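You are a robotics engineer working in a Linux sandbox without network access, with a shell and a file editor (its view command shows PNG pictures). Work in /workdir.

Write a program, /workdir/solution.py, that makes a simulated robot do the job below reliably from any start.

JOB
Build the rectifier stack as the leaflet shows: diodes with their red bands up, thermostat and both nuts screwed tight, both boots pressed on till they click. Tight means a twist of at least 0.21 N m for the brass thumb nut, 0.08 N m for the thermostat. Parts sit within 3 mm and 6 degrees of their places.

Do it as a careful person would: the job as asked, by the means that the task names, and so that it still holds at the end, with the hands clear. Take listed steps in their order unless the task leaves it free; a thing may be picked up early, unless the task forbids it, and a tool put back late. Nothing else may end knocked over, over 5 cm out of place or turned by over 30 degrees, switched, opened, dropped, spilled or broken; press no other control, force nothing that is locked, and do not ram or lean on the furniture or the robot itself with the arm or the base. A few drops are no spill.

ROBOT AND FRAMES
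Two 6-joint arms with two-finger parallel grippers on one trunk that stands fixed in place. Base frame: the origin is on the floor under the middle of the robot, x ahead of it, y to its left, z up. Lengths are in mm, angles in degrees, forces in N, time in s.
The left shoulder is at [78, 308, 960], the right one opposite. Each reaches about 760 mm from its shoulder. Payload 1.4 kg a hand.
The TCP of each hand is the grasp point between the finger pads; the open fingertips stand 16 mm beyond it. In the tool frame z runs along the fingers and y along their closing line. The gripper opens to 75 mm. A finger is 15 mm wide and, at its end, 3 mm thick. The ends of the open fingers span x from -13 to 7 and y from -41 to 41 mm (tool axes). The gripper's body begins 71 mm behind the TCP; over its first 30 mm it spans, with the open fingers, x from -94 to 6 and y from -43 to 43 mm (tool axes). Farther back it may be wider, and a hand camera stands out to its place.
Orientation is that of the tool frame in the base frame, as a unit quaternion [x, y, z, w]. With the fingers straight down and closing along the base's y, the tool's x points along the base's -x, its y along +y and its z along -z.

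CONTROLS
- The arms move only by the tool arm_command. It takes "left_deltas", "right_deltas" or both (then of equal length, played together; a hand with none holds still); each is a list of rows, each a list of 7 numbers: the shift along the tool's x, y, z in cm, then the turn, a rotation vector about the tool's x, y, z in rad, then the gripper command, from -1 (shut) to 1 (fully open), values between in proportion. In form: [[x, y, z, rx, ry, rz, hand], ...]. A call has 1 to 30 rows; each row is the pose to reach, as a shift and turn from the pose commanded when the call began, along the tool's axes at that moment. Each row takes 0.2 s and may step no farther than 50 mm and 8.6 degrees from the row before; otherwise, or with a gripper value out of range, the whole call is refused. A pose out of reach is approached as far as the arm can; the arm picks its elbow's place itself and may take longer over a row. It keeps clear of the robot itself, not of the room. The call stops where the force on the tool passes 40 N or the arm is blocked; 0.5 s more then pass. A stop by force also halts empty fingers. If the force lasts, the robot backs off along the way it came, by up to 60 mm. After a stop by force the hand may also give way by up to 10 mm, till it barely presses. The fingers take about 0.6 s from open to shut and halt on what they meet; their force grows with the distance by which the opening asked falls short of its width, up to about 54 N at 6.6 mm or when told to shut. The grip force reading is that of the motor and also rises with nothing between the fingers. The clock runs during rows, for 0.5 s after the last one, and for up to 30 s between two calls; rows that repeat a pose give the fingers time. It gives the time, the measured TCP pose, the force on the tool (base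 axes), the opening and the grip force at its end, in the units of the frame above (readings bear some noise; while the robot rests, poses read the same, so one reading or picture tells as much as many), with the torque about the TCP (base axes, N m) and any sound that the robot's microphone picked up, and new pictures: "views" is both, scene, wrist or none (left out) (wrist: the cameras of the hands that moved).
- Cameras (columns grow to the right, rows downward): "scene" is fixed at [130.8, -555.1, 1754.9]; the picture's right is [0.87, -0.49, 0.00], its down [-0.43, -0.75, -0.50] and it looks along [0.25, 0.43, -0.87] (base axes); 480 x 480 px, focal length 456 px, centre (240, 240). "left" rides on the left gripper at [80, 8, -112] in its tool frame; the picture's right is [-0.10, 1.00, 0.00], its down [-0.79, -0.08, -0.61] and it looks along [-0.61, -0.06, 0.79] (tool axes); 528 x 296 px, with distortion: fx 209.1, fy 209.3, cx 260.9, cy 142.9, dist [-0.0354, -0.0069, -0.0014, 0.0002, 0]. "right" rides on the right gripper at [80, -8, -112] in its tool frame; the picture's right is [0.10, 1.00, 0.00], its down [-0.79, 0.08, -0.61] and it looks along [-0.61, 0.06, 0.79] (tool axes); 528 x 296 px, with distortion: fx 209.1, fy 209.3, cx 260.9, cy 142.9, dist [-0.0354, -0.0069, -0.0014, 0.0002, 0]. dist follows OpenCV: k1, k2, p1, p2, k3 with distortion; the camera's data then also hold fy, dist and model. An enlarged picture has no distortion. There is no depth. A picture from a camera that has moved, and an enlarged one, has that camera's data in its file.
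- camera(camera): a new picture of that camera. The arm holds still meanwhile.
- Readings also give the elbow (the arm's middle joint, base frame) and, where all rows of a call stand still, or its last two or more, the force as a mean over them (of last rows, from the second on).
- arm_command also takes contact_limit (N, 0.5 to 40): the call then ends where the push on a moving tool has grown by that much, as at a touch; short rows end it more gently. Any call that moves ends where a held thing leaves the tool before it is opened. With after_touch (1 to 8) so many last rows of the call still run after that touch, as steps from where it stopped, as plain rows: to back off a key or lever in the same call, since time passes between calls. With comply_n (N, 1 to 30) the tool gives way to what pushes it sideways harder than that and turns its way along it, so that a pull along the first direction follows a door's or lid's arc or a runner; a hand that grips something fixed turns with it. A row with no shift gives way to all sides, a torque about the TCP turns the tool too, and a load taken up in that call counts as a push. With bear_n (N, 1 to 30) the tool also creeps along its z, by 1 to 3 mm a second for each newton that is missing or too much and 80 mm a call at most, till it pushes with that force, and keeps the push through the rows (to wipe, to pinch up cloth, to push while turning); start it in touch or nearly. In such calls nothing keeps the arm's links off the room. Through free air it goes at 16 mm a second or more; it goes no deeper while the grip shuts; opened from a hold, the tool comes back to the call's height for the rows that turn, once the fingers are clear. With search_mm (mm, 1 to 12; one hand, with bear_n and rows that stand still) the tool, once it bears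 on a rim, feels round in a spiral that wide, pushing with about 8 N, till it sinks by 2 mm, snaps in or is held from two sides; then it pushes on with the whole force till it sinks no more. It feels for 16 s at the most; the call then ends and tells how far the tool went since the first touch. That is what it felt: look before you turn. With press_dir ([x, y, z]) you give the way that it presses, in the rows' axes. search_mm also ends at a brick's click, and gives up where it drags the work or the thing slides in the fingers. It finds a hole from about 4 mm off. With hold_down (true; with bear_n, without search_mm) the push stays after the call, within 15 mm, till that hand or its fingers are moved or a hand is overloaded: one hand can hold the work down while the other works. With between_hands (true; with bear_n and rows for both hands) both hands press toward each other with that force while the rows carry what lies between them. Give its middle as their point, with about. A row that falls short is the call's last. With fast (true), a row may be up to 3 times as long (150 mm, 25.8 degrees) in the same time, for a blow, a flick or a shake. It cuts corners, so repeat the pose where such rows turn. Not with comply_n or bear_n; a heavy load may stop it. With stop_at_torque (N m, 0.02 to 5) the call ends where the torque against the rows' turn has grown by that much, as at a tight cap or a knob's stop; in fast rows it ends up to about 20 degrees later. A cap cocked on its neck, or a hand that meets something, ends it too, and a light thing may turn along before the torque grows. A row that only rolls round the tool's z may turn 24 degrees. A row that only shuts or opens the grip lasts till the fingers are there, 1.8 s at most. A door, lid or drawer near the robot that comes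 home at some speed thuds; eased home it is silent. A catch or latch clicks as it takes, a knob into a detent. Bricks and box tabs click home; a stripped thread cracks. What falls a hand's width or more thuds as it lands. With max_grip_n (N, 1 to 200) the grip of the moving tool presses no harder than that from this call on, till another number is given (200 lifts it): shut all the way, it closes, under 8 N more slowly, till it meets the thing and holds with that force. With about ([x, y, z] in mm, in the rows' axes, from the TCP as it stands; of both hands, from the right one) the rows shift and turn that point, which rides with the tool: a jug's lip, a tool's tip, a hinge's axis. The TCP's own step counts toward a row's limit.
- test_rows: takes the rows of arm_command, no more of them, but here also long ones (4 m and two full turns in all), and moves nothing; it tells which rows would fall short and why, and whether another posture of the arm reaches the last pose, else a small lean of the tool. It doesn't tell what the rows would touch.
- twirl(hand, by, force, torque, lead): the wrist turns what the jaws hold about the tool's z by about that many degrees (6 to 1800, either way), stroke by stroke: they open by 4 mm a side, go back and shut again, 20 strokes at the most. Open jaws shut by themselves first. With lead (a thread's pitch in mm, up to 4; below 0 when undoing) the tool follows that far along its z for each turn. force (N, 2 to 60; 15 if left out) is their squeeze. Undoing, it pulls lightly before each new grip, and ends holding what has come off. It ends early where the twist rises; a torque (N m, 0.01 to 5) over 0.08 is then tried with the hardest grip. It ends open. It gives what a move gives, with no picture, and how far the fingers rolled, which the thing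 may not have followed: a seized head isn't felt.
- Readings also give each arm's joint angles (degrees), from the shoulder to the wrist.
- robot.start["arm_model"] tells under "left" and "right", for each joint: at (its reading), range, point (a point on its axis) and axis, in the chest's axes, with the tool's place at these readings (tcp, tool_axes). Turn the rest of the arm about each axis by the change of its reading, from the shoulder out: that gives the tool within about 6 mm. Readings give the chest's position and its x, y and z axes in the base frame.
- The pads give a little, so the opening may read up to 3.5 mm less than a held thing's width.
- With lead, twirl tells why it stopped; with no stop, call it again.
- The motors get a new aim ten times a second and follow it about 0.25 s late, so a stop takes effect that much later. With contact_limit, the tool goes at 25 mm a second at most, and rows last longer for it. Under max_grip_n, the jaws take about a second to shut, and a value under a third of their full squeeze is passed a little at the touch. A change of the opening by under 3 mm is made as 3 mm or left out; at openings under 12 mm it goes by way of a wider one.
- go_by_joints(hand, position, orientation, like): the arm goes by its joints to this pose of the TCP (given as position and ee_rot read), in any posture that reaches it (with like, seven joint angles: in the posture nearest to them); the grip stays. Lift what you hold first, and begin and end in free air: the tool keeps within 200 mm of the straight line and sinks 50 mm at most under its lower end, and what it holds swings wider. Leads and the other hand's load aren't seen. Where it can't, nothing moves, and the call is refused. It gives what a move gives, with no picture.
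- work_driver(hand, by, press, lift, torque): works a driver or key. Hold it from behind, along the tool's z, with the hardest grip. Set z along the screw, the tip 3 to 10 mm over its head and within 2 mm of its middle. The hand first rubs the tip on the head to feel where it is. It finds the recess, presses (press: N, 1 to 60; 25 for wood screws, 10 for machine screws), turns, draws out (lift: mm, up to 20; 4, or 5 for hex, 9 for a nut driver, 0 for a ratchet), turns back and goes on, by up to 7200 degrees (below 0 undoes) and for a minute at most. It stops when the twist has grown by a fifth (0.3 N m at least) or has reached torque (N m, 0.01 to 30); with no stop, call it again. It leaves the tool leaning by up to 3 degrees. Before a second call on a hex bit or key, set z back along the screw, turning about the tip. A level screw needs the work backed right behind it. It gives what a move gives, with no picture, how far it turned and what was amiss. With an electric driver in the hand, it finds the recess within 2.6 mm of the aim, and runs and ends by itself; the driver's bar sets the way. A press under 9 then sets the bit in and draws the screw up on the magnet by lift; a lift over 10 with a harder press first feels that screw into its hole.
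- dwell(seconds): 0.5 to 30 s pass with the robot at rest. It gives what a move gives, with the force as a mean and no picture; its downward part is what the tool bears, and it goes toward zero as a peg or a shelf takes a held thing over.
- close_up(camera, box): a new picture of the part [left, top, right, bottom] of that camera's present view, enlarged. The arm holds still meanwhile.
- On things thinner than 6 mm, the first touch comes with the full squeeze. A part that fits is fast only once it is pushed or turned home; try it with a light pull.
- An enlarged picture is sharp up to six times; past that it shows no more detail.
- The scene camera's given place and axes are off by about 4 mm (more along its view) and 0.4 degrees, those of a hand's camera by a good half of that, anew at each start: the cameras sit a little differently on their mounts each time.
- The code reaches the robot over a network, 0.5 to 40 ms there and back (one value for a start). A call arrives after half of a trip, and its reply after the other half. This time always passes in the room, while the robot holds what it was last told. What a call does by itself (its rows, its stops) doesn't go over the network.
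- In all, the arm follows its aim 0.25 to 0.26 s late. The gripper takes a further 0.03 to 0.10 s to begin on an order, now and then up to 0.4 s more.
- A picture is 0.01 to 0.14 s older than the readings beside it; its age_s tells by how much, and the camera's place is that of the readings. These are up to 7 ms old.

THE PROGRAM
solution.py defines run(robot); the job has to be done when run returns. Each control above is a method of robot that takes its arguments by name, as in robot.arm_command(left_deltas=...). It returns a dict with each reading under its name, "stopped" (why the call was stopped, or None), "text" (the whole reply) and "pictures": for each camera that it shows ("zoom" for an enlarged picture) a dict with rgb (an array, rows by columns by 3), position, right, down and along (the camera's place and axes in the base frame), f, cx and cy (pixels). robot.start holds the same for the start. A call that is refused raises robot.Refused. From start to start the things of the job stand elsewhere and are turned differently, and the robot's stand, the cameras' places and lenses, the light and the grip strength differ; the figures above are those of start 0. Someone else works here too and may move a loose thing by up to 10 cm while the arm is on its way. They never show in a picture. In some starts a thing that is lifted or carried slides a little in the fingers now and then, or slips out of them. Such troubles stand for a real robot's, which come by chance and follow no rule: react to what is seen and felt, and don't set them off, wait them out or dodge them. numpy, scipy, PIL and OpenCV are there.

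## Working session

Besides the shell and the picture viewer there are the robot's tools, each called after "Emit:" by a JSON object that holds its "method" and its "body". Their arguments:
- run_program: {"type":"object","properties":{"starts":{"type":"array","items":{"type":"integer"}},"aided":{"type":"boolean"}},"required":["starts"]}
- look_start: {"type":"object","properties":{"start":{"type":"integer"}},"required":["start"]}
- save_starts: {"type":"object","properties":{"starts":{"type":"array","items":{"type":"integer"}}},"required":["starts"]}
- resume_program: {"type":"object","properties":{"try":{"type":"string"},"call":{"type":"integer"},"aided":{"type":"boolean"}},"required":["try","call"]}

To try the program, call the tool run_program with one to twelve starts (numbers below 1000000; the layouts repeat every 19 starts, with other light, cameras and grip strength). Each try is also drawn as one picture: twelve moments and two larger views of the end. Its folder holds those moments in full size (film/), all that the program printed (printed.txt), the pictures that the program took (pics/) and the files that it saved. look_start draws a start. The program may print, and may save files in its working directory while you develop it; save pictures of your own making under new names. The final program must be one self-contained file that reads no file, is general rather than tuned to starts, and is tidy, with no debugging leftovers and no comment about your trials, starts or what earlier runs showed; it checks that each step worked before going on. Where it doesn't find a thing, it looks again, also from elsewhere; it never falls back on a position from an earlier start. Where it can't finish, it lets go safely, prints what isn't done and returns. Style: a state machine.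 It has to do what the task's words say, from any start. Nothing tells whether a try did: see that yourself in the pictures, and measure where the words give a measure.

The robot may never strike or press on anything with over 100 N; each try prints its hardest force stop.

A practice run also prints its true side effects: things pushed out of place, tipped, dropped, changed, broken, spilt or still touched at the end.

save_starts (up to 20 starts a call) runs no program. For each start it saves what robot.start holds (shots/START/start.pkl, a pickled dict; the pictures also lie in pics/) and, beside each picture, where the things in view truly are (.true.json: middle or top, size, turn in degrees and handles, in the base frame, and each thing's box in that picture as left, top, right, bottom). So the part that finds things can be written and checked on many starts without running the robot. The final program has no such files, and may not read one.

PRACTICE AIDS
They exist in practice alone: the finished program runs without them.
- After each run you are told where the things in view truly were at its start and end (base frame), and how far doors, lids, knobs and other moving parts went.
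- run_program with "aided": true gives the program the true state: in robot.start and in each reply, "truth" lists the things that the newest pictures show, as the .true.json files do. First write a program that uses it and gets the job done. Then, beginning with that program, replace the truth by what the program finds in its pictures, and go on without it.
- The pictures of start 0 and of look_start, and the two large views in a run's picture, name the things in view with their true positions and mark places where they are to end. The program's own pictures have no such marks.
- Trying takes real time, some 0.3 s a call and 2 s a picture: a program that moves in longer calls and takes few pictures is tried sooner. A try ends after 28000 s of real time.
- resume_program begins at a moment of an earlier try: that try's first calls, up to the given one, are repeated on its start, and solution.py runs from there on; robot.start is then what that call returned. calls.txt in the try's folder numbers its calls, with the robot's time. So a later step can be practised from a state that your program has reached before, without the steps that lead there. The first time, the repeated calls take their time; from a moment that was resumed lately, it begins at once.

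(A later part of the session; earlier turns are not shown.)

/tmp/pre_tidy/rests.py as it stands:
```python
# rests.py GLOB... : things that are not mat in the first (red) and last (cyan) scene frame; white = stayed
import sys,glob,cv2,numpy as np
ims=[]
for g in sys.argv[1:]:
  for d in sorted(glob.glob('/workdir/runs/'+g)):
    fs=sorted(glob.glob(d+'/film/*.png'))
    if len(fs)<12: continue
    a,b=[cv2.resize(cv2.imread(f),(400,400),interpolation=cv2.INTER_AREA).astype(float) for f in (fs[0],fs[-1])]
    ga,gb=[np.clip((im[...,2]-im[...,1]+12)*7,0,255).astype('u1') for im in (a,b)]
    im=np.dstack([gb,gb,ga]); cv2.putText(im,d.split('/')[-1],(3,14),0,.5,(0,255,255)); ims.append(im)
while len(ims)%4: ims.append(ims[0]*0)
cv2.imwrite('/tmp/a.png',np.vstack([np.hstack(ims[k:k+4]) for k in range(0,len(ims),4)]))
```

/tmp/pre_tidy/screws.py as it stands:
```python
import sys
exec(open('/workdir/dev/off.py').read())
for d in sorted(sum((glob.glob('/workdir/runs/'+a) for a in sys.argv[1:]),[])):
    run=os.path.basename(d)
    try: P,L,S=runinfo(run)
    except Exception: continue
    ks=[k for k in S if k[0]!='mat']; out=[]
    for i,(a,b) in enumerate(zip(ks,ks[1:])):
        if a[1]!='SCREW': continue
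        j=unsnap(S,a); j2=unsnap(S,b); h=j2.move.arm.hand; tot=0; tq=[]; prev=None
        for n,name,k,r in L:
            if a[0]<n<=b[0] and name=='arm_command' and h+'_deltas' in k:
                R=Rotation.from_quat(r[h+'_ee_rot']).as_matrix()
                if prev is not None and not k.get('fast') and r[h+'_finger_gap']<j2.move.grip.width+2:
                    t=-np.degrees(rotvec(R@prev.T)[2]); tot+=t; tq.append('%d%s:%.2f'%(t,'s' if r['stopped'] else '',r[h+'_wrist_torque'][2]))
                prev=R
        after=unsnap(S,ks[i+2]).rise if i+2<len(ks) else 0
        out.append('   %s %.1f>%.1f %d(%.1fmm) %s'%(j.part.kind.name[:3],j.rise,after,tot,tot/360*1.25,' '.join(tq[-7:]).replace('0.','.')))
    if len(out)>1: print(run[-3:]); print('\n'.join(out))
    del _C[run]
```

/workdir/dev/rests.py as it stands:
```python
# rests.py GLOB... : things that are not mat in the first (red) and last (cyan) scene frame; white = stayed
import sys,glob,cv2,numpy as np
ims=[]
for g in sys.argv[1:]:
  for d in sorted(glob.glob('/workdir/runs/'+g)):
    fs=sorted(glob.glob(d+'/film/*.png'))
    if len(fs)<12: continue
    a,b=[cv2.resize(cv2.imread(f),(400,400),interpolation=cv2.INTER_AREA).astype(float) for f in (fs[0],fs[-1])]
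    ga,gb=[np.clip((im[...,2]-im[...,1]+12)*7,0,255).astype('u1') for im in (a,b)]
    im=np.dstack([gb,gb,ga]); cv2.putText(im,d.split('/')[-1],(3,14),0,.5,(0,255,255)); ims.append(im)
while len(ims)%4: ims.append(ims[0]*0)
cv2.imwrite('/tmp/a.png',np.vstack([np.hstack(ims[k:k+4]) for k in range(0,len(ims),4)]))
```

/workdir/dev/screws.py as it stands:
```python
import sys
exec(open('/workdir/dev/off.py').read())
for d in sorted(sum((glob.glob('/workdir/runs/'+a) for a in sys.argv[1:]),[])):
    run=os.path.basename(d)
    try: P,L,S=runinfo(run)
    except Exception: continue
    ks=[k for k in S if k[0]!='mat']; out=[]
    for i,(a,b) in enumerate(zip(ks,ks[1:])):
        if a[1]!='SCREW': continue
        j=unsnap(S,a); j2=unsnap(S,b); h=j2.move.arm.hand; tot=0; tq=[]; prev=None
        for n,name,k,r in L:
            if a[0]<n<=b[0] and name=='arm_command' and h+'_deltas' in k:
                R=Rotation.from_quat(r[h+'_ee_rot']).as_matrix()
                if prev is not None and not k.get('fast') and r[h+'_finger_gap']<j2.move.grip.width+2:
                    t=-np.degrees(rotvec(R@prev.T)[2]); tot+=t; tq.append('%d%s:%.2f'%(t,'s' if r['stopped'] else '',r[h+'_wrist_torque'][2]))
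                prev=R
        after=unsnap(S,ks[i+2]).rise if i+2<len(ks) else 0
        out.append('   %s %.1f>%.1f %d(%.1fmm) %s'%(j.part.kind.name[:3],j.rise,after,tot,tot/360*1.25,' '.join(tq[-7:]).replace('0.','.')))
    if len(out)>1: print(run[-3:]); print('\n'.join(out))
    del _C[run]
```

Emit:
{"method": "run_program", "body": {"starts": [234,228,239,242,235,241,243,246]}}

```text
start 234: the program ran to its end; ended at 2113 s after 1048 calls; force stops 0; side effects: none; picture: runs/056_start234/film.png
truly, at the start (base frame, mm): lower heat sink middle [575.0, 157.0, 785.0], turned 91.0 degrees; lower bus bar middle [613.0, 437.0, 752.0], turned -85.0 degrees; upper bus bar middle [399.0, -175.0, 740.0], turned 81.0 degrees; diode locator middle [710.0, 147.0, 745.0], turned -87.0 degrees; disc diode middle [331.0, 290.0, 740.0], turned -56.0 degrees; disc diode middle [419.0, 351.0, 740.0], turned -91.0 degrees; disc diode middle [313.0, 598.0, 740.0], turned 60.0 degrees; upper heat sink middle [735.0, 443.0, 748.0], turned -90.0 degrees; stud sleeve middle [474.0, 170.0, 748.0], turned -161.0 degrees; insulating collar middle [656.0, -6.0, 734.0], turned 113.0 degrees; thrust washer middle [539.0, -308.0, 743.0], turned -101.0 degrees; stud sleeve middle [783.0, -276.0, 748.0], turned 130.0 degrees; insulating collar middle [410.0, 123.0, 734.0], turned 8.0 degrees; thrust washer middle [590.0, -318.0, 743.0], turned -101.0 degrees; blue terminal boot middle [649.0, 591.0, 739.0], turned -141.0 degrees; red terminal boot middle [426.0, 554.0, 739.0], turned 90.0 degrees
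truly, at the end (base frame, mm): lower heat sink middle [343.0, 77.0, 785.0], turned 88.0 degrees; lower bus bar middle [376.0, 75.0, 785.0], turned 88.0 degrees; upper bus bar middle [376.0, 75.0, 809.0], turned 88.0 degrees; diode locator middle [342.0, 77.0, 782.0], turned -92.0 degrees; disc diode middle [342.0, 78.0, 789.0], turned -153.0 degrees; disc diode middle [341.0, 25.0, 789.0], turned 162.0 degrees; disc diode middle [344.0, 131.0, 789.0], turned -17.0 degrees; upper heat sink middle [342.0, 76.0, 821.0], turned 88.0 degrees; stud sleeve middle [340.0, -20.0, 793.0], turned 144.0 degrees; thrust washer middle [339.0, -19.0, 822.0], turned -76.0 degrees; stud sleeve middle [346.0, 174.0, 793.0], turned -148.0 degrees; insulating collar middle [345.0, 174.0, 816.0], turned 34.0 degrees; thrust washer middle [345.0, 175.0, 822.0], turned -62.0 degrees; blue terminal boot middle [419.0, 18.0, 791.0], turned -110.0 degrees; red terminal boot middle [422.0, 130.0, 814.0], turned 89.0 degrees; brass thumb nut middle [340.0, -20.0, 831.0], turned 20.0 degrees
The rectifier stack is built.

start 228: the program ran to its end; ended at 1962 s after 953 calls; force stops 0; side effects: none; picture: runs/056_start228/film.png
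truly, at the start (base frame, mm): lower heat sink middle [509.0, 70.0, 785.0], turned -99.0 degrees; lower bus bar middle [552.0, 395.0, 752.0], turned -90.0 degrees; upper bus bar middle [527.0, -205.0, 748.0], turned 154.0 degrees; diode locator middle [681.0, 70.0, 745.0], turned -82.0 degrees; disc diode middle [420.0, 355.0, 740.0], turned -126.0 degrees; disc diode middle [347.0, 439.0, 740.0], turned 25.0 degrees; disc diode middle [352.0, 165.0, 740.0], turned -121.0 degrees; upper heat sink middle [767.0, 454.0, 748.0], turned 18.0 degrees; stud sleeve middle [405.0, -368.0, 748.0], turned 154.0 degrees; insulating collar middle [358.0, 25.0, 734.0], turned -57.0 degrees; thrust washer middle [539.0, -370.0, 743.0], turned -89.0 degrees; stud sleeve middle [257.0, -198.0, 748.0], turned -51.0 degrees; insulating collar middle [473.0, -398.0, 734.0], turned -167.0 degrees; thrust washer middle [591.0, -369.0, 743.0], turned -89.0 degrees; blue terminal boot middle [333.0, 511.0, 739.0], turned -55.0 degrees; red terminal boot middle [341.0, 361.0, 739.0], turned 105.0 degrees
truly, at the end (base frame, mm): lower heat sink middle [395.0, 49.0, 785.0], turned -55.0 degrees; lower bus bar middle [367.0, 30.0, 785.0], turned -55.0 degrees; upper bus bar middle [367.0, 31.0, 809.0], turned -55.0 degrees; diode locator middle [395.0, 49.0, 782.0], turned -55.0 degrees; disc diode middle [395.0, 49.0, 789.0], turned -167.0 degrees; disc diode middle [365.0, 93.0, 789.0], turned 15.0 degrees; disc diode middle [425.0, 6.0, 789.0], turned 179.0 degrees; upper heat sink middle [395.0, 49.0, 821.0], turned -55.0 degrees; stud sleeve middle [451.0, -30.0, 793.0], turned -178.0 degrees; insulating collar middle [340.0, 129.0, 817.0], turned -71.0 degrees; thrust washer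 middle [341.0, 130.0, 822.0], turned 63.0 degrees; stud sleeve middle [340.0, 129.0, 793.0], turned 2.0 degrees; insulating collar middle [451.0, -30.0, 816.0], turned 150.0 degrees; thrust washer middle [450.0, -30.0, 822.0], turned 33.0 degrees; blue terminal boot middle [299.0, 51.0, 791.0], turned -142.0 degrees; red terminal boot middle [363.0, -41.0, 814.0], turned -150.0 degrees
The rectifier stack is built.

start 239: the program ran to its end; ended at 1979 s after 967 calls; force stops 0; side effects: none; picture: runs/056_start239/film.png
truly, at the start (base frame, mm): lower heat sink middle [513.0, 81.0, 785.0], turned 87.0 degrees; lower bus bar middle [555.0, 384.0, 752.0], turned -90.0 degrees; upper bus bar middle [566.0, -373.0, 746.0], turned -6.0 degrees; diode locator middle [654.0, 60.0, 745.0], turned -84.0 degrees; disc diode middle [664.0, 253.0, 740.0], turned 150.0 degrees; disc diode middle [378.0, 343.0, 740.0], turned 82.0 degrees; disc diode middle [416.0, 259.0, 740.0], turned -7.0 degrees; upper heat sink middle [724.0, 506.0, 748.0], turned 107.0 degrees; stud sleeve middle [521.0, -78.0, 748.0], turned 149.0 degrees; insulating collar middle [354.0, -31.0, 734.0], turned -173.0 degrees; thrust washer middle [466.0, -411.0, 743.0], turned -62.0 degrees; stud sleeve middle [328.0, 29.0, 748.0], turned -17.0 degrees; insulating collar middle [634.0, -378.0, 734.0], turned 119.0 degrees; thrust washer middle [512.0, -386.0, 743.0], turned -62.0 degrees; blue terminal boot middle [480.0, 573.0, 739.0], turned 138.0 degrees; red terminal boot middle [466.0, 509.0, 739.0], turned 19.0 degrees
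truly, at the end (base frame, mm): lower heat sink middle [364.0, 33.0, 785.0], turned 148.0 degrees; lower bus bar middle [381.0, 61.0, 785.0], turned 148.0 degrees; upper bus bar middle [381.0, 61.0, 809.0], turned 148.0 degrees; diode locator middle [364.0, 33.0, 782.0], turned -32.0 degrees; disc diode middle [319.0, 61.0, 789.0], turned 101.0 degrees; disc diode middle [408.0, 5.0, 789.0], turned 34.0 degrees; disc diode middle [363.0, 32.0, 789.0], turned -11.0 degrees; upper heat sink middle [363.0, 33.0, 821.0], turned 148.0 degrees; stud sleeve middle [445.0, -19.0, 793.0], turned 159.0 degrees; insulating collar middle [445.0, -19.0, 817.0], turned 137.0 degrees; thrust washer middle [281.0, 84.0, 822.0], turned 96.0 degrees; stud sleeve middle [281.0, 85.0, 793.0], turned -21.0 degrees; insulating collar middle [281.0, 84.0, 816.0], turned -113.0 degrees; thrust washer middle [446.0, -19.0, 822.0], turned -23.0 degrees; blue terminal boot middle [452.0, 69.0, 791.0], turned 82.0 degrees; red terminal boot middle [357.0, 128.0, 814.0], turned 71.0 degrees
The rectifier stack is built.

start 242: the program ran to its end; ended at 1980 s after 933 calls; force stops 0; side effects: none; picture: runs/056_start242/film.png
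truly, at the start (base frame, mm): lower heat sink middle [498.0, 107.0, 785.0], turned -86.0 degrees; lower bus bar middle [542.0, 371.0, 752.0], turned -85.0 degrees; upper bus bar middle [551.0, -225.0, 752.0], turned -90.0 degrees; diode locator middle [665.0, 149.0, 745.0], turned -86.0 degrees; disc diode middle [406.0, 576.0, 740.0], turned -110.0 degrees; disc diode middle [386.0, 334.0, 740.0], turned 79.0 degrees; disc diode middle [274.0, 169.0, 740.0], turned -32.0 degrees; upper heat sink middle [753.0, 413.0, 748.0], turned 172.0 degrees; stud sleeve middle [445.0, -143.0, 748.0], turned 36.0 degrees; insulating collar middle [394.0, -418.0, 734.0], turned 16.0 degrees; thrust washer middle [623.0, -376.0, 743.0], turned -120.0 degrees; stud sleeve middle [405.0, -198.0, 748.0], turned -155.0 degrees; insulating collar middle [602.0, -66.0, 734.0], turned -145.0 degrees; thrust washer middle [668.0, -402.0, 743.0], turned -120.0 degrees; blue terminal boot middle [612.0, 546.0, 739.0], turned 79.0 degrees; red terminal boot middle [298.0, 442.0, 739.0], turned -116.0 degrees
truly, at the end (base frame, mm): lower heat sink middle [377.0, 103.0, 785.0], turned -42.0 degrees; lower bus bar middle [354.0, 77.0, 785.0], turned -42.0 degrees; upper bus bar middle [355.0, 78.0, 809.0], turned -42.0 degrees; diode locator middle [376.0, 102.0, 782.0], turned 138.0 degrees; disc diode middle [415.0, 67.0, 789.0], turned 161.0 degrees; disc diode middle [376.0, 102.0, 789.0], turned 7.0 degrees; disc diode middle [336.0, 138.0, 789.0], turned -104.0 degrees; upper heat sink middle [378.0, 102.0, 821.0], turned 138.0 degrees; stud sleeve middle [305.0, 167.0, 793.0], turned 102.0 degrees; insulating collar middle [450.0, 38.0, 816.0], turned 29.0 degrees; thrust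 washer middle [305.0, 168.0, 822.0], turned -61.0 degrees; stud sleeve middle [449.0, 37.0, 793.0], turned 172.0 degrees; insulating collar middle [306.0, 168.0, 817.0], turned -42.0 degrees; thrust washer middle [450.0, 38.0, 822.0], turned -31.0 degrees; blue terminal boot middle [283.0, 81.0, 791.0], turned -115.0 degrees; red terminal boot middle [367.0, 7.0, 814.0], turned -46.0 degrees
The rectifier stack is built.

start 235: the program ran to its end; ended at 1963 s after 938 calls; force stops 0; side effects: none; picture: runs/056_start235/film.png
truly, at the start (base frame, mm): lower heat sink middle [495.0, 85.0, 785.0], turned -90.0 degrees; lower bus bar middle [563.0, 405.0, 752.0], turned -104.0 degrees; upper bus bar middle [555.0, -346.0, 747.0], turned -12.0 degrees; diode locator middle [675.0, 63.0, 745.0], turned -89.0 degrees; disc diode middle [293.0, 161.0, 740.0], turned -124.0 degrees; disc diode middle [603.0, 234.0, 740.0], turned -83.0 degrees; disc diode middle [376.0, 65.0, 740.0], turned -68.0 degrees; upper heat sink middle [736.0, 453.0, 748.0], turned 83.0 degrees; stud sleeve middle [585.0, -70.0, 748.0], turned 2.0 degrees; insulating collar middle [302.0, -52.0, 734.0], turned -158.0 degrees; thrust washer middle [438.0, -435.0, 743.0], turned -55.0 degrees; stud sleeve middle [252.0, -240.0, 748.0], turned -81.0 degrees; insulating collar middle [248.0, -19.0, 734.0], turned 77.0 degrees; thrust washer middle [481.0, -406.0, 743.0], turned -55.0 degrees; blue terminal boot middle [577.0, 575.0, 739.0], turned -145.0 degrees; red terminal boot middle [268.0, 411.0, 739.0], turned -177.0 degrees
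truly, at the end (base frame, mm): lower heat sink middle [398.0, -41.0, 785.0], turned -108.0 degrees; lower bus bar middle [367.0, -30.0, 785.0], turned -108.0 degrees; upper bus bar middle [367.0, -30.0, 809.0], turned -108.0 degrees; diode locator middle [398.0, -40.0, 782.0], turned -108.0 degrees; disc diode middle [398.0, -41.0, 789.0], turned 172.0 degrees; disc diode middle [382.0, -91.0, 789.0], turned 153.0 degrees; upper heat sink middle [399.0, -40.0, 821.0], turned 72.0 degrees; insulating collar middle [369.0, -133.0, 816.0], turned 76.0 degrees; thrust washer middle [369.0, -133.0, 822.0], turned 88.0 degrees; stud sleeve middle [369.0, -133.0, 793.0], turned 16.0 degrees; insulating collar middle [429.0, 51.0, 817.0], turned 54.0 degrees; thrust washer middle [428.0, 51.0, 822.0], turned 42.0 degrees; blue terminal boot middle [342.0, 37.0, 791.0], turned 160.0 degrees; red terminal boot middle [308.0, -69.0, 814.0], turned 164.0 degrees; brass thumb nut middle [429.0, 52.0, 831.0], turned -112.0 degrees; brass thumb nut middle [368.0, -133.0, 830.0], turned -130.0 degrees
The rectifier stack is built.

start 241: the program ran to its end; ended at 2108 s after 1050 calls; force stops 0; side effects: none; picture: runs/056_start241/film.png
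truly, at the start (base frame, mm): lower heat sink middle [484.0, 165.0, 785.0], turned -89.0 degrees; lower bus bar middle [561.0, 438.0, 752.0], turned -90.0 degrees; upper bus bar middle [743.0, -167.0, 748.0], turned 47.0 degrees; diode locator middle [643.0, 169.0, 745.0], turned -76.0 degrees; disc diode middle [448.0, 454.0, 740.0], turned 68.0 degrees; disc diode middle [324.0, 549.0, 740.0], turned 24.0 degrees; disc diode middle [332.0, 217.0, 740.0], turned -148.0 degrees; upper heat sink middle [705.0, 559.0, 748.0], turned -80.0 degrees; stud sleeve middle [377.0, 277.0, 748.0], turned -107.0 degrees; insulating collar middle [778.0, -200.0, 734.0], turned 8.0 degrees; thrust washer middle [383.0, -190.0, 743.0], turned -101.0 degrees; stud sleeve middle [456.0, -45.0, 748.0], turned 169.0 degrees; insulating collar middle [420.0, -257.0, 734.0], turned 146.0 degrees; thrust washer middle [434.0, -199.0, 743.0], turned -101.0 degrees; blue terminal boot middle [502.0, 736.0, 739.0], turned 34.0 degrees; red terminal boot middle [398.0, 525.0, 739.0], turned 14.0 degrees
truly, at the end (base frame, mm): lower heat sink middle [360.0, 104.0, 785.0], turned -37.0 degrees; lower bus bar middle [340.0, 78.0, 785.0], turned -37.0 degrees; upper bus bar middle [340.0, 79.0, 809.0], turned -37.0 degrees; diode locator middle [360.0, 105.0, 782.0], turned -37.0 degrees; disc diode middle [317.0, 138.0, 789.0], turned -13.0 degrees; disc diode middle [402.0, 74.0, 789.0], turned -101.0 degrees; disc diode middle [360.0, 106.0, 789.0], turned -169.0 degrees; upper heat sink middle [361.0, 105.0, 821.0], turned 143.0 degrees; stud sleeve middle [283.0, 163.0, 793.0], turned 109.0 degrees; thrust washer middle [283.0, 163.0, 822.0], turned -155.0 degrees; stud sleeve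 middle [438.0, 46.0, 793.0], turned 177.0 degrees; insulating collar middle [284.0, 163.0, 817.0], turned -59.0 degrees; thrust washer middle [438.0, 45.0, 822.0], turned -110.0 degrees; blue terminal boot middle [269.0, 76.0, 791.0], turned -112.0 degrees; red terminal boot middle [358.0, 9.0, 814.0], turned -144.0 degrees; brass thumb nut middle [283.0, 163.0, 831.0], turned -148.0 degrees
The rectifier stack is built.

start 243: the program ran to its end; ended at 1837 s after 909 calls; force stops 0; side effects: none; picture: runs/056_start243/film.png
truly, at the start (base frame, mm): lower heat sink middle [361.0, -146.0, 785.0], turned -20.0 degrees; lower bus bar middle [543.0, 129.0, 752.0], turned -97.0 degrees; upper bus bar middle [520.0, -421.0, 759.0], turned 2.0 degrees; diode locator middle [635.0, -181.0, 745.0], turned -80.0 degrees; disc diode middle [404.0, 350.0, 740.0], turned -76.0 degrees; disc diode middle [322.0, 5.0, 740.0], turned -70.0 degrees; disc diode middle [292.0, 208.0, 740.0], turned -178.0 degrees; upper heat sink middle [789.0, 199.0, 748.0], turned 124.0 degrees; stud sleeve middle [288.0, -563.0, 748.0], turned -50.0 degrees; insulating collar middle [494.0, -661.0, 734.0], turned -79.0 degrees; thrust washer middle [554.0, -645.0, 743.0], turned -82.0 degrees; stud sleeve middle [382.0, -605.0, 748.0], turned 59.0 degrees; insulating collar middle [697.0, -333.0, 734.0], turned 48.0 degrees; thrust washer middle [605.0, -638.0, 743.0], turned -82.0 degrees; blue terminal boot middle [482.0, 302.0, 739.0], turned 49.0 degrees; red terminal boot middle [666.0, 194.0, 739.0], turned 150.0 degrees
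truly, at the end (base frame, mm): lower heat sink middle [353.0, -74.0, 785.0], turned -43.0 degrees; lower bus bar middle [331.0, -99.0, 785.0], turned -43.0 degrees; upper bus bar middle [331.0, -99.0, 809.0], turned -43.0 degrees; diode locator middle [353.0, -75.0, 782.0], turned 137.0 degrees; disc diode middle [392.0, -110.0, 789.0], turned -104.0 degrees; disc diode middle [353.0, -75.0, 789.0], turned -38.0 degrees; disc diode middle [314.0, -38.0, 789.0], turned 50.0 degrees; upper heat sink middle [353.0, -74.0, 821.0], turned 137.0 degrees; insulating collar middle [283.0, -7.0, 817.0], turned -133.0 degrees; thrust washer middle [423.0, -141.0, 822.0], turned -25.0 degrees; blue terminal boot middle [259.0, -93.0, 791.0], turned 66.0 degrees; brass thumb nut middle [282.0, -8.0, 831.0], turned -153.0 degrees; brass thumb nut middle [424.0, -141.0, 830.0], turned 130.0 degrees; thermostat middle [317.0, -113.0, 789.0], turned -53.0 degrees
The rectifier stack is built.

start 246: the program ran to its end; ended at 1875 s after 921 calls; force stops 0; side effects: none; picture: runs/056_start246/film.png
truly, at the start (base frame, mm): lower heat sink middle [511.0, 97.0, 785.0], turned -85.0 degrees; lower bus bar middle [370.0, 486.0, 740.0], turned -19.0 degrees; upper bus bar middle [658.0, -244.0, 751.0], turned -134.0 degrees; diode locator middle [655.0, 100.0, 745.0], turned -96.0 degrees; disc diode middle [564.0, 546.0, 740.0], turned -28.0 degrees; disc diode middle [377.0, 171.0, 740.0], turned 83.0 degrees; disc diode middle [354.0, 267.0, 740.0], turned -109.0 degrees; upper heat sink middle [722.0, 470.0, 748.0], turned 74.0 degrees; stud sleeve middle [371.0, -11.0, 748.0], turned -170.0 degrees; insulating collar middle [320.0, 46.0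, 734.0], turned 121.0 degrees; thrust washer middle [418.0, -298.0, 743.0], turned -126.0 degrees; stud sleeve middle [298.0, -368.0, 748.0], turned -85.0 degrees; insulating collar middle [474.0, -93.0, 734.0], turned -10.0 degrees; thrust washer middle [460.0, -329.0, 743.0], turned -126.0 degrees; blue terminal boot middle [267.0, 616.0, 739.0], turned -72.0 degrees; red terminal boot middle [281.0, 310.0, 739.0], turned 64.0 degrees
truly, at the end (base frame, mm): lower heat sink middle [442.0, 2.0, 785.0], turned -99.0 degrees; lower bus bar middle [410.0, 7.0, 785.0], turned -99.0 degrees; upper bus bar middle [410.0, 8.0, 809.0], turned -99.0 degrees; diode locator middle [442.0, 3.0, 782.0], turned -99.0 degrees; disc diode middle [433.0, -49.0, 789.0], turned -142.0 degrees; disc diode middle [442.0, 3.0, 789.0], turned 73.0 degrees; disc diode middle [450.0, 54.0, 789.0], turned 137.0 degrees; upper heat sink middle [443.0, 3.0, 821.0], turned 80.0 degrees; stud sleeve middle [427.0, -93.0, 793.0], turned 160.0 degrees; insulating collar middle [458.0, 97.0, 817.0], turned -72.0 degrees; thrust washer middle [458.0, 97.0, 822.0], turned -122.0 degrees; stud sleeve middle [458.0, 98.0, 793.0], turned 47.0 degrees; insulating collar middle [427.0, -94.0, 816.0], turned 53.0 degrees; thrust washer middle [427.0, -94.0, 822.0], turned -94.0 degrees; blue terminal boot middle [375.0, 69.0, 791.0], turned 146.0 degrees; red terminal boot middle [357.0, -40.0, 814.0], turned 139.0 degrees
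The rectifier stack is built.
```

```bash
cd /workdir/dev && ./sum.sh '056*' | cut -c1-260 | head -90
```

```text
== 056_start228
  229 thermostat: 96SURVE 96rel 111rel 126TOW 137rel 143INSPx 143dra !a part slipped out of the fingers 150RECOV 159rel
  416 locator: 283dra 325SURVE 368rel
  544 upper heat sink: 496dra
  564 collar: taps2
  588 collar: taps2
  610 washer: taps2
  631 washer: taps2
  705 nut: 631rel
  826 nut: !a part slipped out of the fingers 716RECOV 719SEARC CHECK0.04 144 [0.13 0.22 9.3] 0.10 0.46 CHECK0.04 145 [1.2 0.40 9.9] 1.1 0.33 746SEARC 755SEARC taps2
  875 blue boot: CHECK0.85 162 [0.23 -0.32 1.2] -3.5 0.36
  923 red boot: 875rel CHECK0.85 129 [-0.51 0.02 -0.43] -3.5 0.18
   bar rest: 923SEARC 930dra 943SEARC
  END 953 cpu 281.4
== 056_start234
  237 thermostat: MISSING [upper bar] 95rel 111rel 128rel 144TOW 156TOW 168rel
  306 sleeve: 260rel
  455 locator: 306dra 322dra 364SURVE 408rel
  488 diode: !a part slipped out of the fingers 463RECOV 466SEARC
  611 upper heat sink: 552dra 571rel
  655 collar: 611rel taps2
  675 collar: taps2
  720 washer: 685GRASx 693SEARC taps3
  752 washer: 722INSPx 730GRASx taps2
  895 nut: 807rel
  993 blue boot: 910rel 913INSPx 913rel CHECK0.85 129 [-1.3 1.1 0.60] -3.7 0.13 taps6
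  1023 red boot: CHECK0.85 135 [-0.50 0.85 -0.14] -4.4 0.76
   bar rest: 1023SEARC 1030dra
  END 1048 cpu 265.0
== 056_start235
  226 thermostat: 95rel 113rel 129rel 144TOW 158rel
  411 locator: 274dra 318SURVE 361rel
  513 upper bar: 469rel
  583 upper heat sink: 513dra 531rel
  607 collar: taps2
  631 collar: taps2
  652 washer: taps2
  672 washer: taps2
  868 blue boot: 818rel CHECK0.86 151 [0.06 0.18 1.2] -3.5 0.21
  921 red boot: 868rel CHECK0.88 158 [-0.70 0.88 1.2] -3.4 0.14
   bar rest: 921SEARC 928SEARC
  END 938 cpu 273.6
== 056_start239
  238 thermostat: 96SURVE MISSING [collar] 96rel 112rel 128TOW 140TOW 150rel 156INSPx 156dra 169rel
  418 locator: 288dra 329SURVE MISSING [collar] 372rel
  570 upper heat sink: 499dra 505SEARC 512dra 515INSPx 515dra 530rel
  593 collar: taps2
  659 collar: 593SURVE taps2
  683 washer: taps4
  703 washer: taps2
  907 blue boot: 857rel CHECK0.81 130 [0.91 0.22 0.21] -3.9 0.60
  938 red boot: CHECK0.81 131 [-0.03 0.42 0.16] -3.8 0.33
   bar rest: 938SEARC 943dra 957SEARC
  END 967 cpu 314.6
== 056_start241
  193 thermostat: 95rel 110rel 124TOW taps5
  245 sleeve: CHECK0.44 89 [-0.13 -0.14 0.19] -0.13 0.94 taps2
  435 diode: 245dra 287SURVE 330dra 374SURVE taps3
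  478 diode: taps4
  668 upper heat sink: 478dra 497rel 500INSPx 500rel 543SURVE 586dra 590INSPx 590dra 597GRASx 597dra 600INSPx 600dra 615rel taps4
  692 collar: taps2
  762 collar: 696INSPx 698RAKE 711rel taps6
  785 washer: taps2
  805 washer: taps2
  949 nut: 862rel
  1000 blue boot: CHECK0.83 150 [-0.41 0.28 1.1] -3.9 0.10
  1033 red boot: CHECK0.86 130 [-1.1 0.87 -0.28] -3.3 0.24 taps2
   bar rest: 1033SEARC 1038SEARC
  END 1050 cpu 348.5
== 056_start242
  236 thermostat: 96SURVE 96rel 111rel 125TOW 141RAKE 154dra 170rel
  361 locator: 316rel
  464 upper bar: 413rel 419INSPx 419rel
  548 upper heat sink: 464dra 480rel 483SEARC 490dra 506rel 509INSPx 509rel
  577 collar: taps5
  599 collar: taps2
  639 washer: 599rel taps2
  680 washer: 639rel taps2
  866 blue boot: 836INSPx CHECK0.84 149 [-0.14 -1.3 1.4] -3.4 0.27
  918 red boot: 866rel CHECK0.88 132 [-0.18 -0.08 0.76] -3.9 0.48
   bar rest: 918SEARC 923SEARC
  END 933 cpu 299.9
== 056_start243
  185 thermostat: 93rel 108TOW 119rel taps2
  269 lower bar: 239INSPx
  315 locator: 269rel
  523 upper heat sink: 371dra 413SURVE 456dra 473rel 476INSPx 476rel
  564 collar: 523rel taps2
  587 collar: taps2
  609 washer: taps2
```

```bash
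cd /workdir/dev && python3 screws.py '056*' | cut -c1-220 | head -40; python3 rests.py '056*' | tail -12
```

```text
228
   the 2.2>-0.5 1101(3.8mm) 148:.06 149:.05 149:.05 32s:-.13 12:.25 1s:-.09 11:.25
   nut 7.3>0.2 2065(7.2mm) 149:.10 149:.07 149:.05 149:.10 149:.08 149:.06 123:.10
   nut 6.7>-0.3 2280(7.9mm) 149:.05 149:.08 147:.17 17s:-.10 11:.25 4s:-.21 10:.38
   nut 0.0>-0.4 132(0.5mm) 103s:-.07 11:.30 7s:-.12 11:.37
234
   the 1.4>-0.5 1099(3.8mm) 149:.02 149:.04 149:.03 29s:-.06 10:.32 1s:-.08 11:.30
   nut 7.6>0.0 2067(7.2mm) 149:.05 149:.04 149:.07 149:.06 149:.04 149:.04 123:.01
   nut 8.1>-0.8 2301(8.0mm) 148:.26 21s:-.04 11:.28 3s:-.08 11:.28 3s:-.16 10:.41
   nut 0.0>-0.2 117(0.4mm) 88s:.01 11:.25 7s:-.19 11:.36
235
   the 2.5>-0.2 1099(3.8mm) 149:-.02 149:.04 149:.06 29s:-.16 11:.25 1s:-.11 12:.23
   nut 6.8>0.6 2061(7.2mm) 149:.07 149:.03 148:.04 149:.01 149:.05 149:.07 123:.04
   nut 7.4>0.5 2286(7.9mm) 148:.05 149:.06 148:.23 17s:-.10 11:.26 8s:-.11 10:.33
   nut 0.0>-0.7 159(0.6mm) 11:.27 6s:-.12 11:.25 5s:-.10 11:.30 4s:-.10 10:.36
239
   the 2.4>-0.4 1114(3.9mm) 149:.05 27s:-.14 12:.25 1s:-.14 12:.09 2s:-.13 12:.20
   nut 7.1>-0.3 2063(7.2mm) 149:.06 149:.07 149:.05 149:.07 149:.06 149:.03 122:.07
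   nut 7.0>-0.5 2331(8.1mm) 11:.29 3s:-.13 10:.31 3s:-.15 11:.21 3s:-.16 10:.43
   nut 0.0>0.0 243(0.8mm) 148:.16 60s:-.11 9:.52 0s:-.10 11:.27 1s:-.08 11:.33
241
   the 2.3>-0.6 1112(3.9mm) 149:.01 149:.08 149:.06 37s:-.08 12:.22 3s:-.13 11:.26
   nut 7.3>0.5 2066(7.2mm) 149:.05 149:.05 149:.06 149:.05 149:.08 149:.04 123:.06
   nut 7.3>0.1 2308(8.0mm) 148:.17 28s:-.10 11:.31 3s:-.14 11:.27 2s:-.13 10:.38
   nut 0.0>-0.0 149(0.5mm) 11:.20 5s:-.10 11:.28 4s:-.14 10:.30 4s:-.21 10:.33
242
   the 2.5>-0.3 1100(3.8mm) 149:.06 149:.03 149:.05 28s:-.10 11:.13 1s:-.12 12:.19
   nut 7.4>-0.1 2064(7.2mm) 149:.10 148:.04 149:.06 149:.04 149:.06 149:.07 122:.06
   nut 7.1>-0.4 2314(8.0mm) 11:.32 4s:-.11 11:.31 4s:-.09 10:.29 2s:-.22 10:.42
   nut 0.0>-0.4 172(0.6mm) 11:.24 5s:-.13 10:.30 3s:-.11 10:.25 4s:-.13 10:.33
243
   the 2.4>-0.2 1095(3.8mm) 149:.02 149:.03 149:.08 24s:-.11 12:.20 1s:-.13 12:.22
   nut 7.4>0.7 2056(7.1mm) 148:.04 148:.09 148:.03 148:.07 148:.05 148:.03 122:.07
   nut 6.6>-0.9 2295(8.0mm) 148:.19 14s:-.12 11:.28 3s:-.17 10:.29 3s:-.21 10:.42
   nut 0.0>-0.4 134(0.5mm) 89s:-.08 11:.30 6s:-.20 11:.22 5s:-.15 10:.41
246
   the 2.3>-0.3 1129(3.9mm) 12:.24 1s:-.10 12:.13 1s:-.09 12:.15 1s:-.13 12:.19
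   nut 7.3>0.1 2064(7.2mm) 149:.04 149:.10 149:.06 149:.06 149:.10 149:.10 122:.07
   nut 7.1>-0.4 2301(8.0mm) 148:.15 22s:-.09 11:.25 3s:-.13 10:.28 3s:-.22 10:.39
   nut 0.0>0.2 128(0.4mm) 98s:-.06 11:.23 6s:-.10 11:.34
```

View /tmp/a.png

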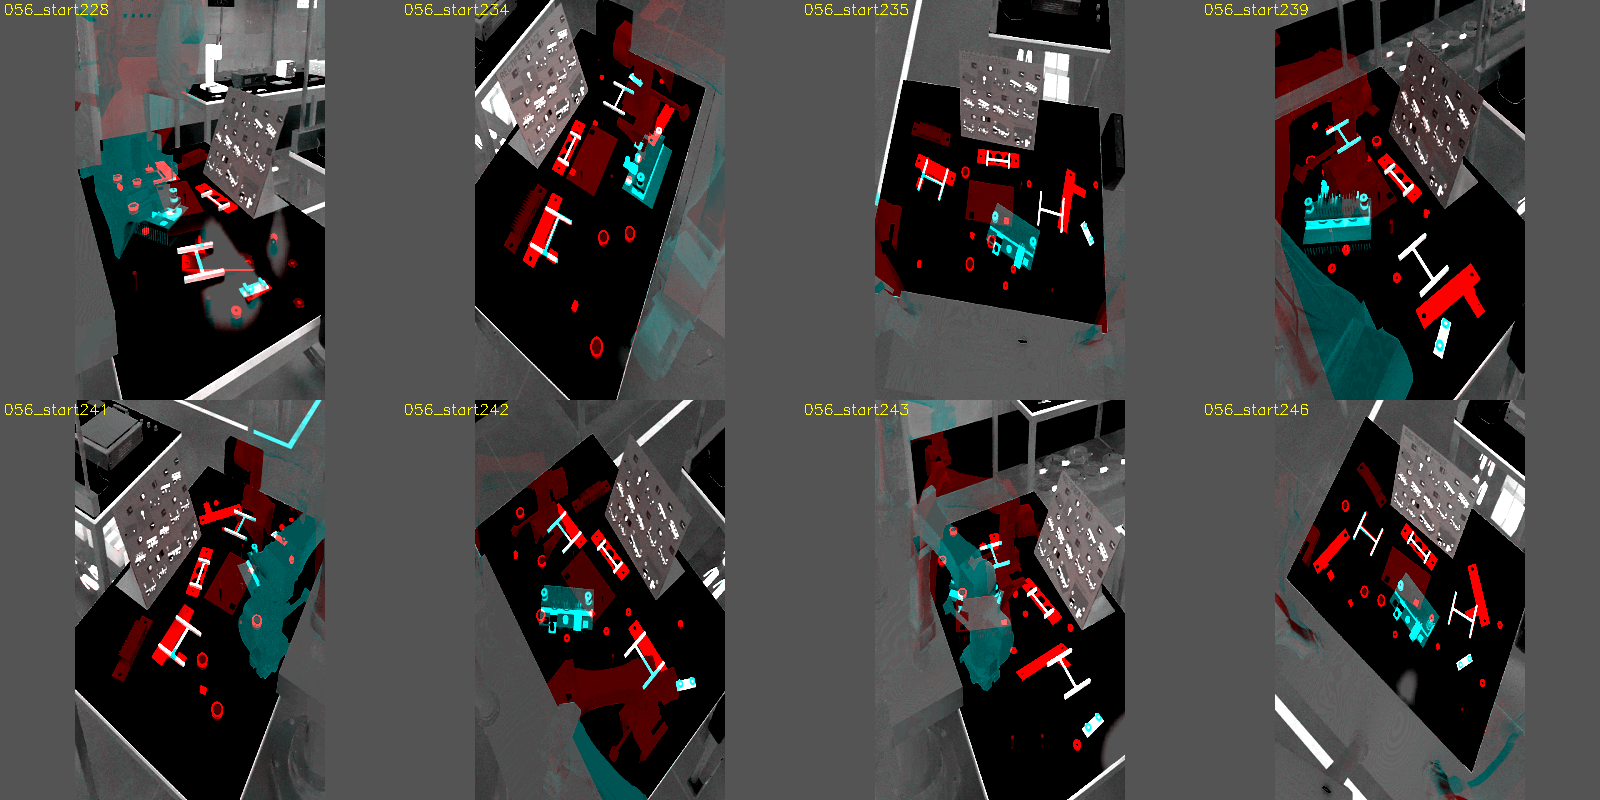

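```bash
cd /workdir/dev && ./sum.sh '056*' | cut -c1-260 | tail -22; grep -h -i "TROUBLE" ../runs/056*/trace.txt | cut -c1-200 | head -20
```

```text
  523 upper heat sink: 371dra 413SURVE 456dra 473rel 476INSPx 476rel
  564 collar: 523rel taps2
  587 collar: taps2
  609 washer: taps2
  646 washer: 609rel taps2
  836 blue boot: 789rel CHECK0.79 180 [0.90 0.36 1.2] -3.3 0.25
  890 red boot: 836rel CHECK0.85 131 [0.97 1.3 0.65] -3.9 0.10
   bar rest: 890SEARC 897SEARC
  END 909 cpu 239.7
== 056_start246
  211 thermostat: 97SURVE 97rel 112rel 127TOW 139rel
  342 locator: 292rel
  572 upper heat sink: 398dra 418SEARC 466SURVE 509dra 526rel taps3
  597 collar: taps2
  620 collar: taps2
  641 washer: taps2
  661 washer: taps2
  721 nut: taps2
  863 blue boot: 808rel CHECK0.91 153 [0.48 0.51 1.1] -3.2 0.13
  898 red boot: CHECK0.91 135 [-0.80 0.65 0.95] -3.6 0.24
   bar rest: 898SEARC 903dra
  END 921 cpu 233.0
   TROUBLE a part slipped out of the fingers
   TROUBLE a part slipped out of the fingers
   TROUBLE a part slipped out of the fingers
```

View /workdir/runs/056_start241/film.png

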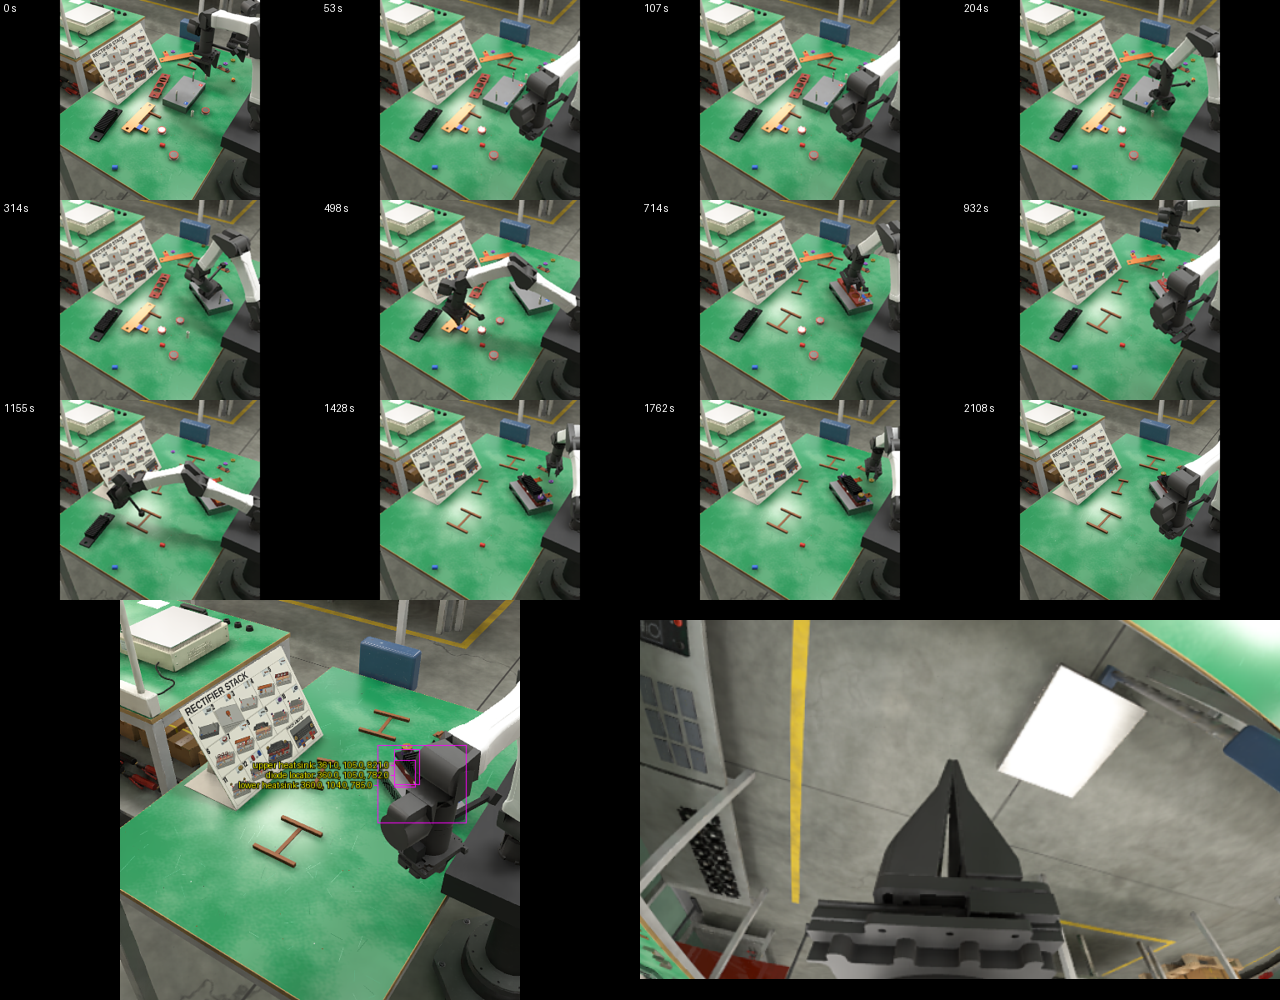

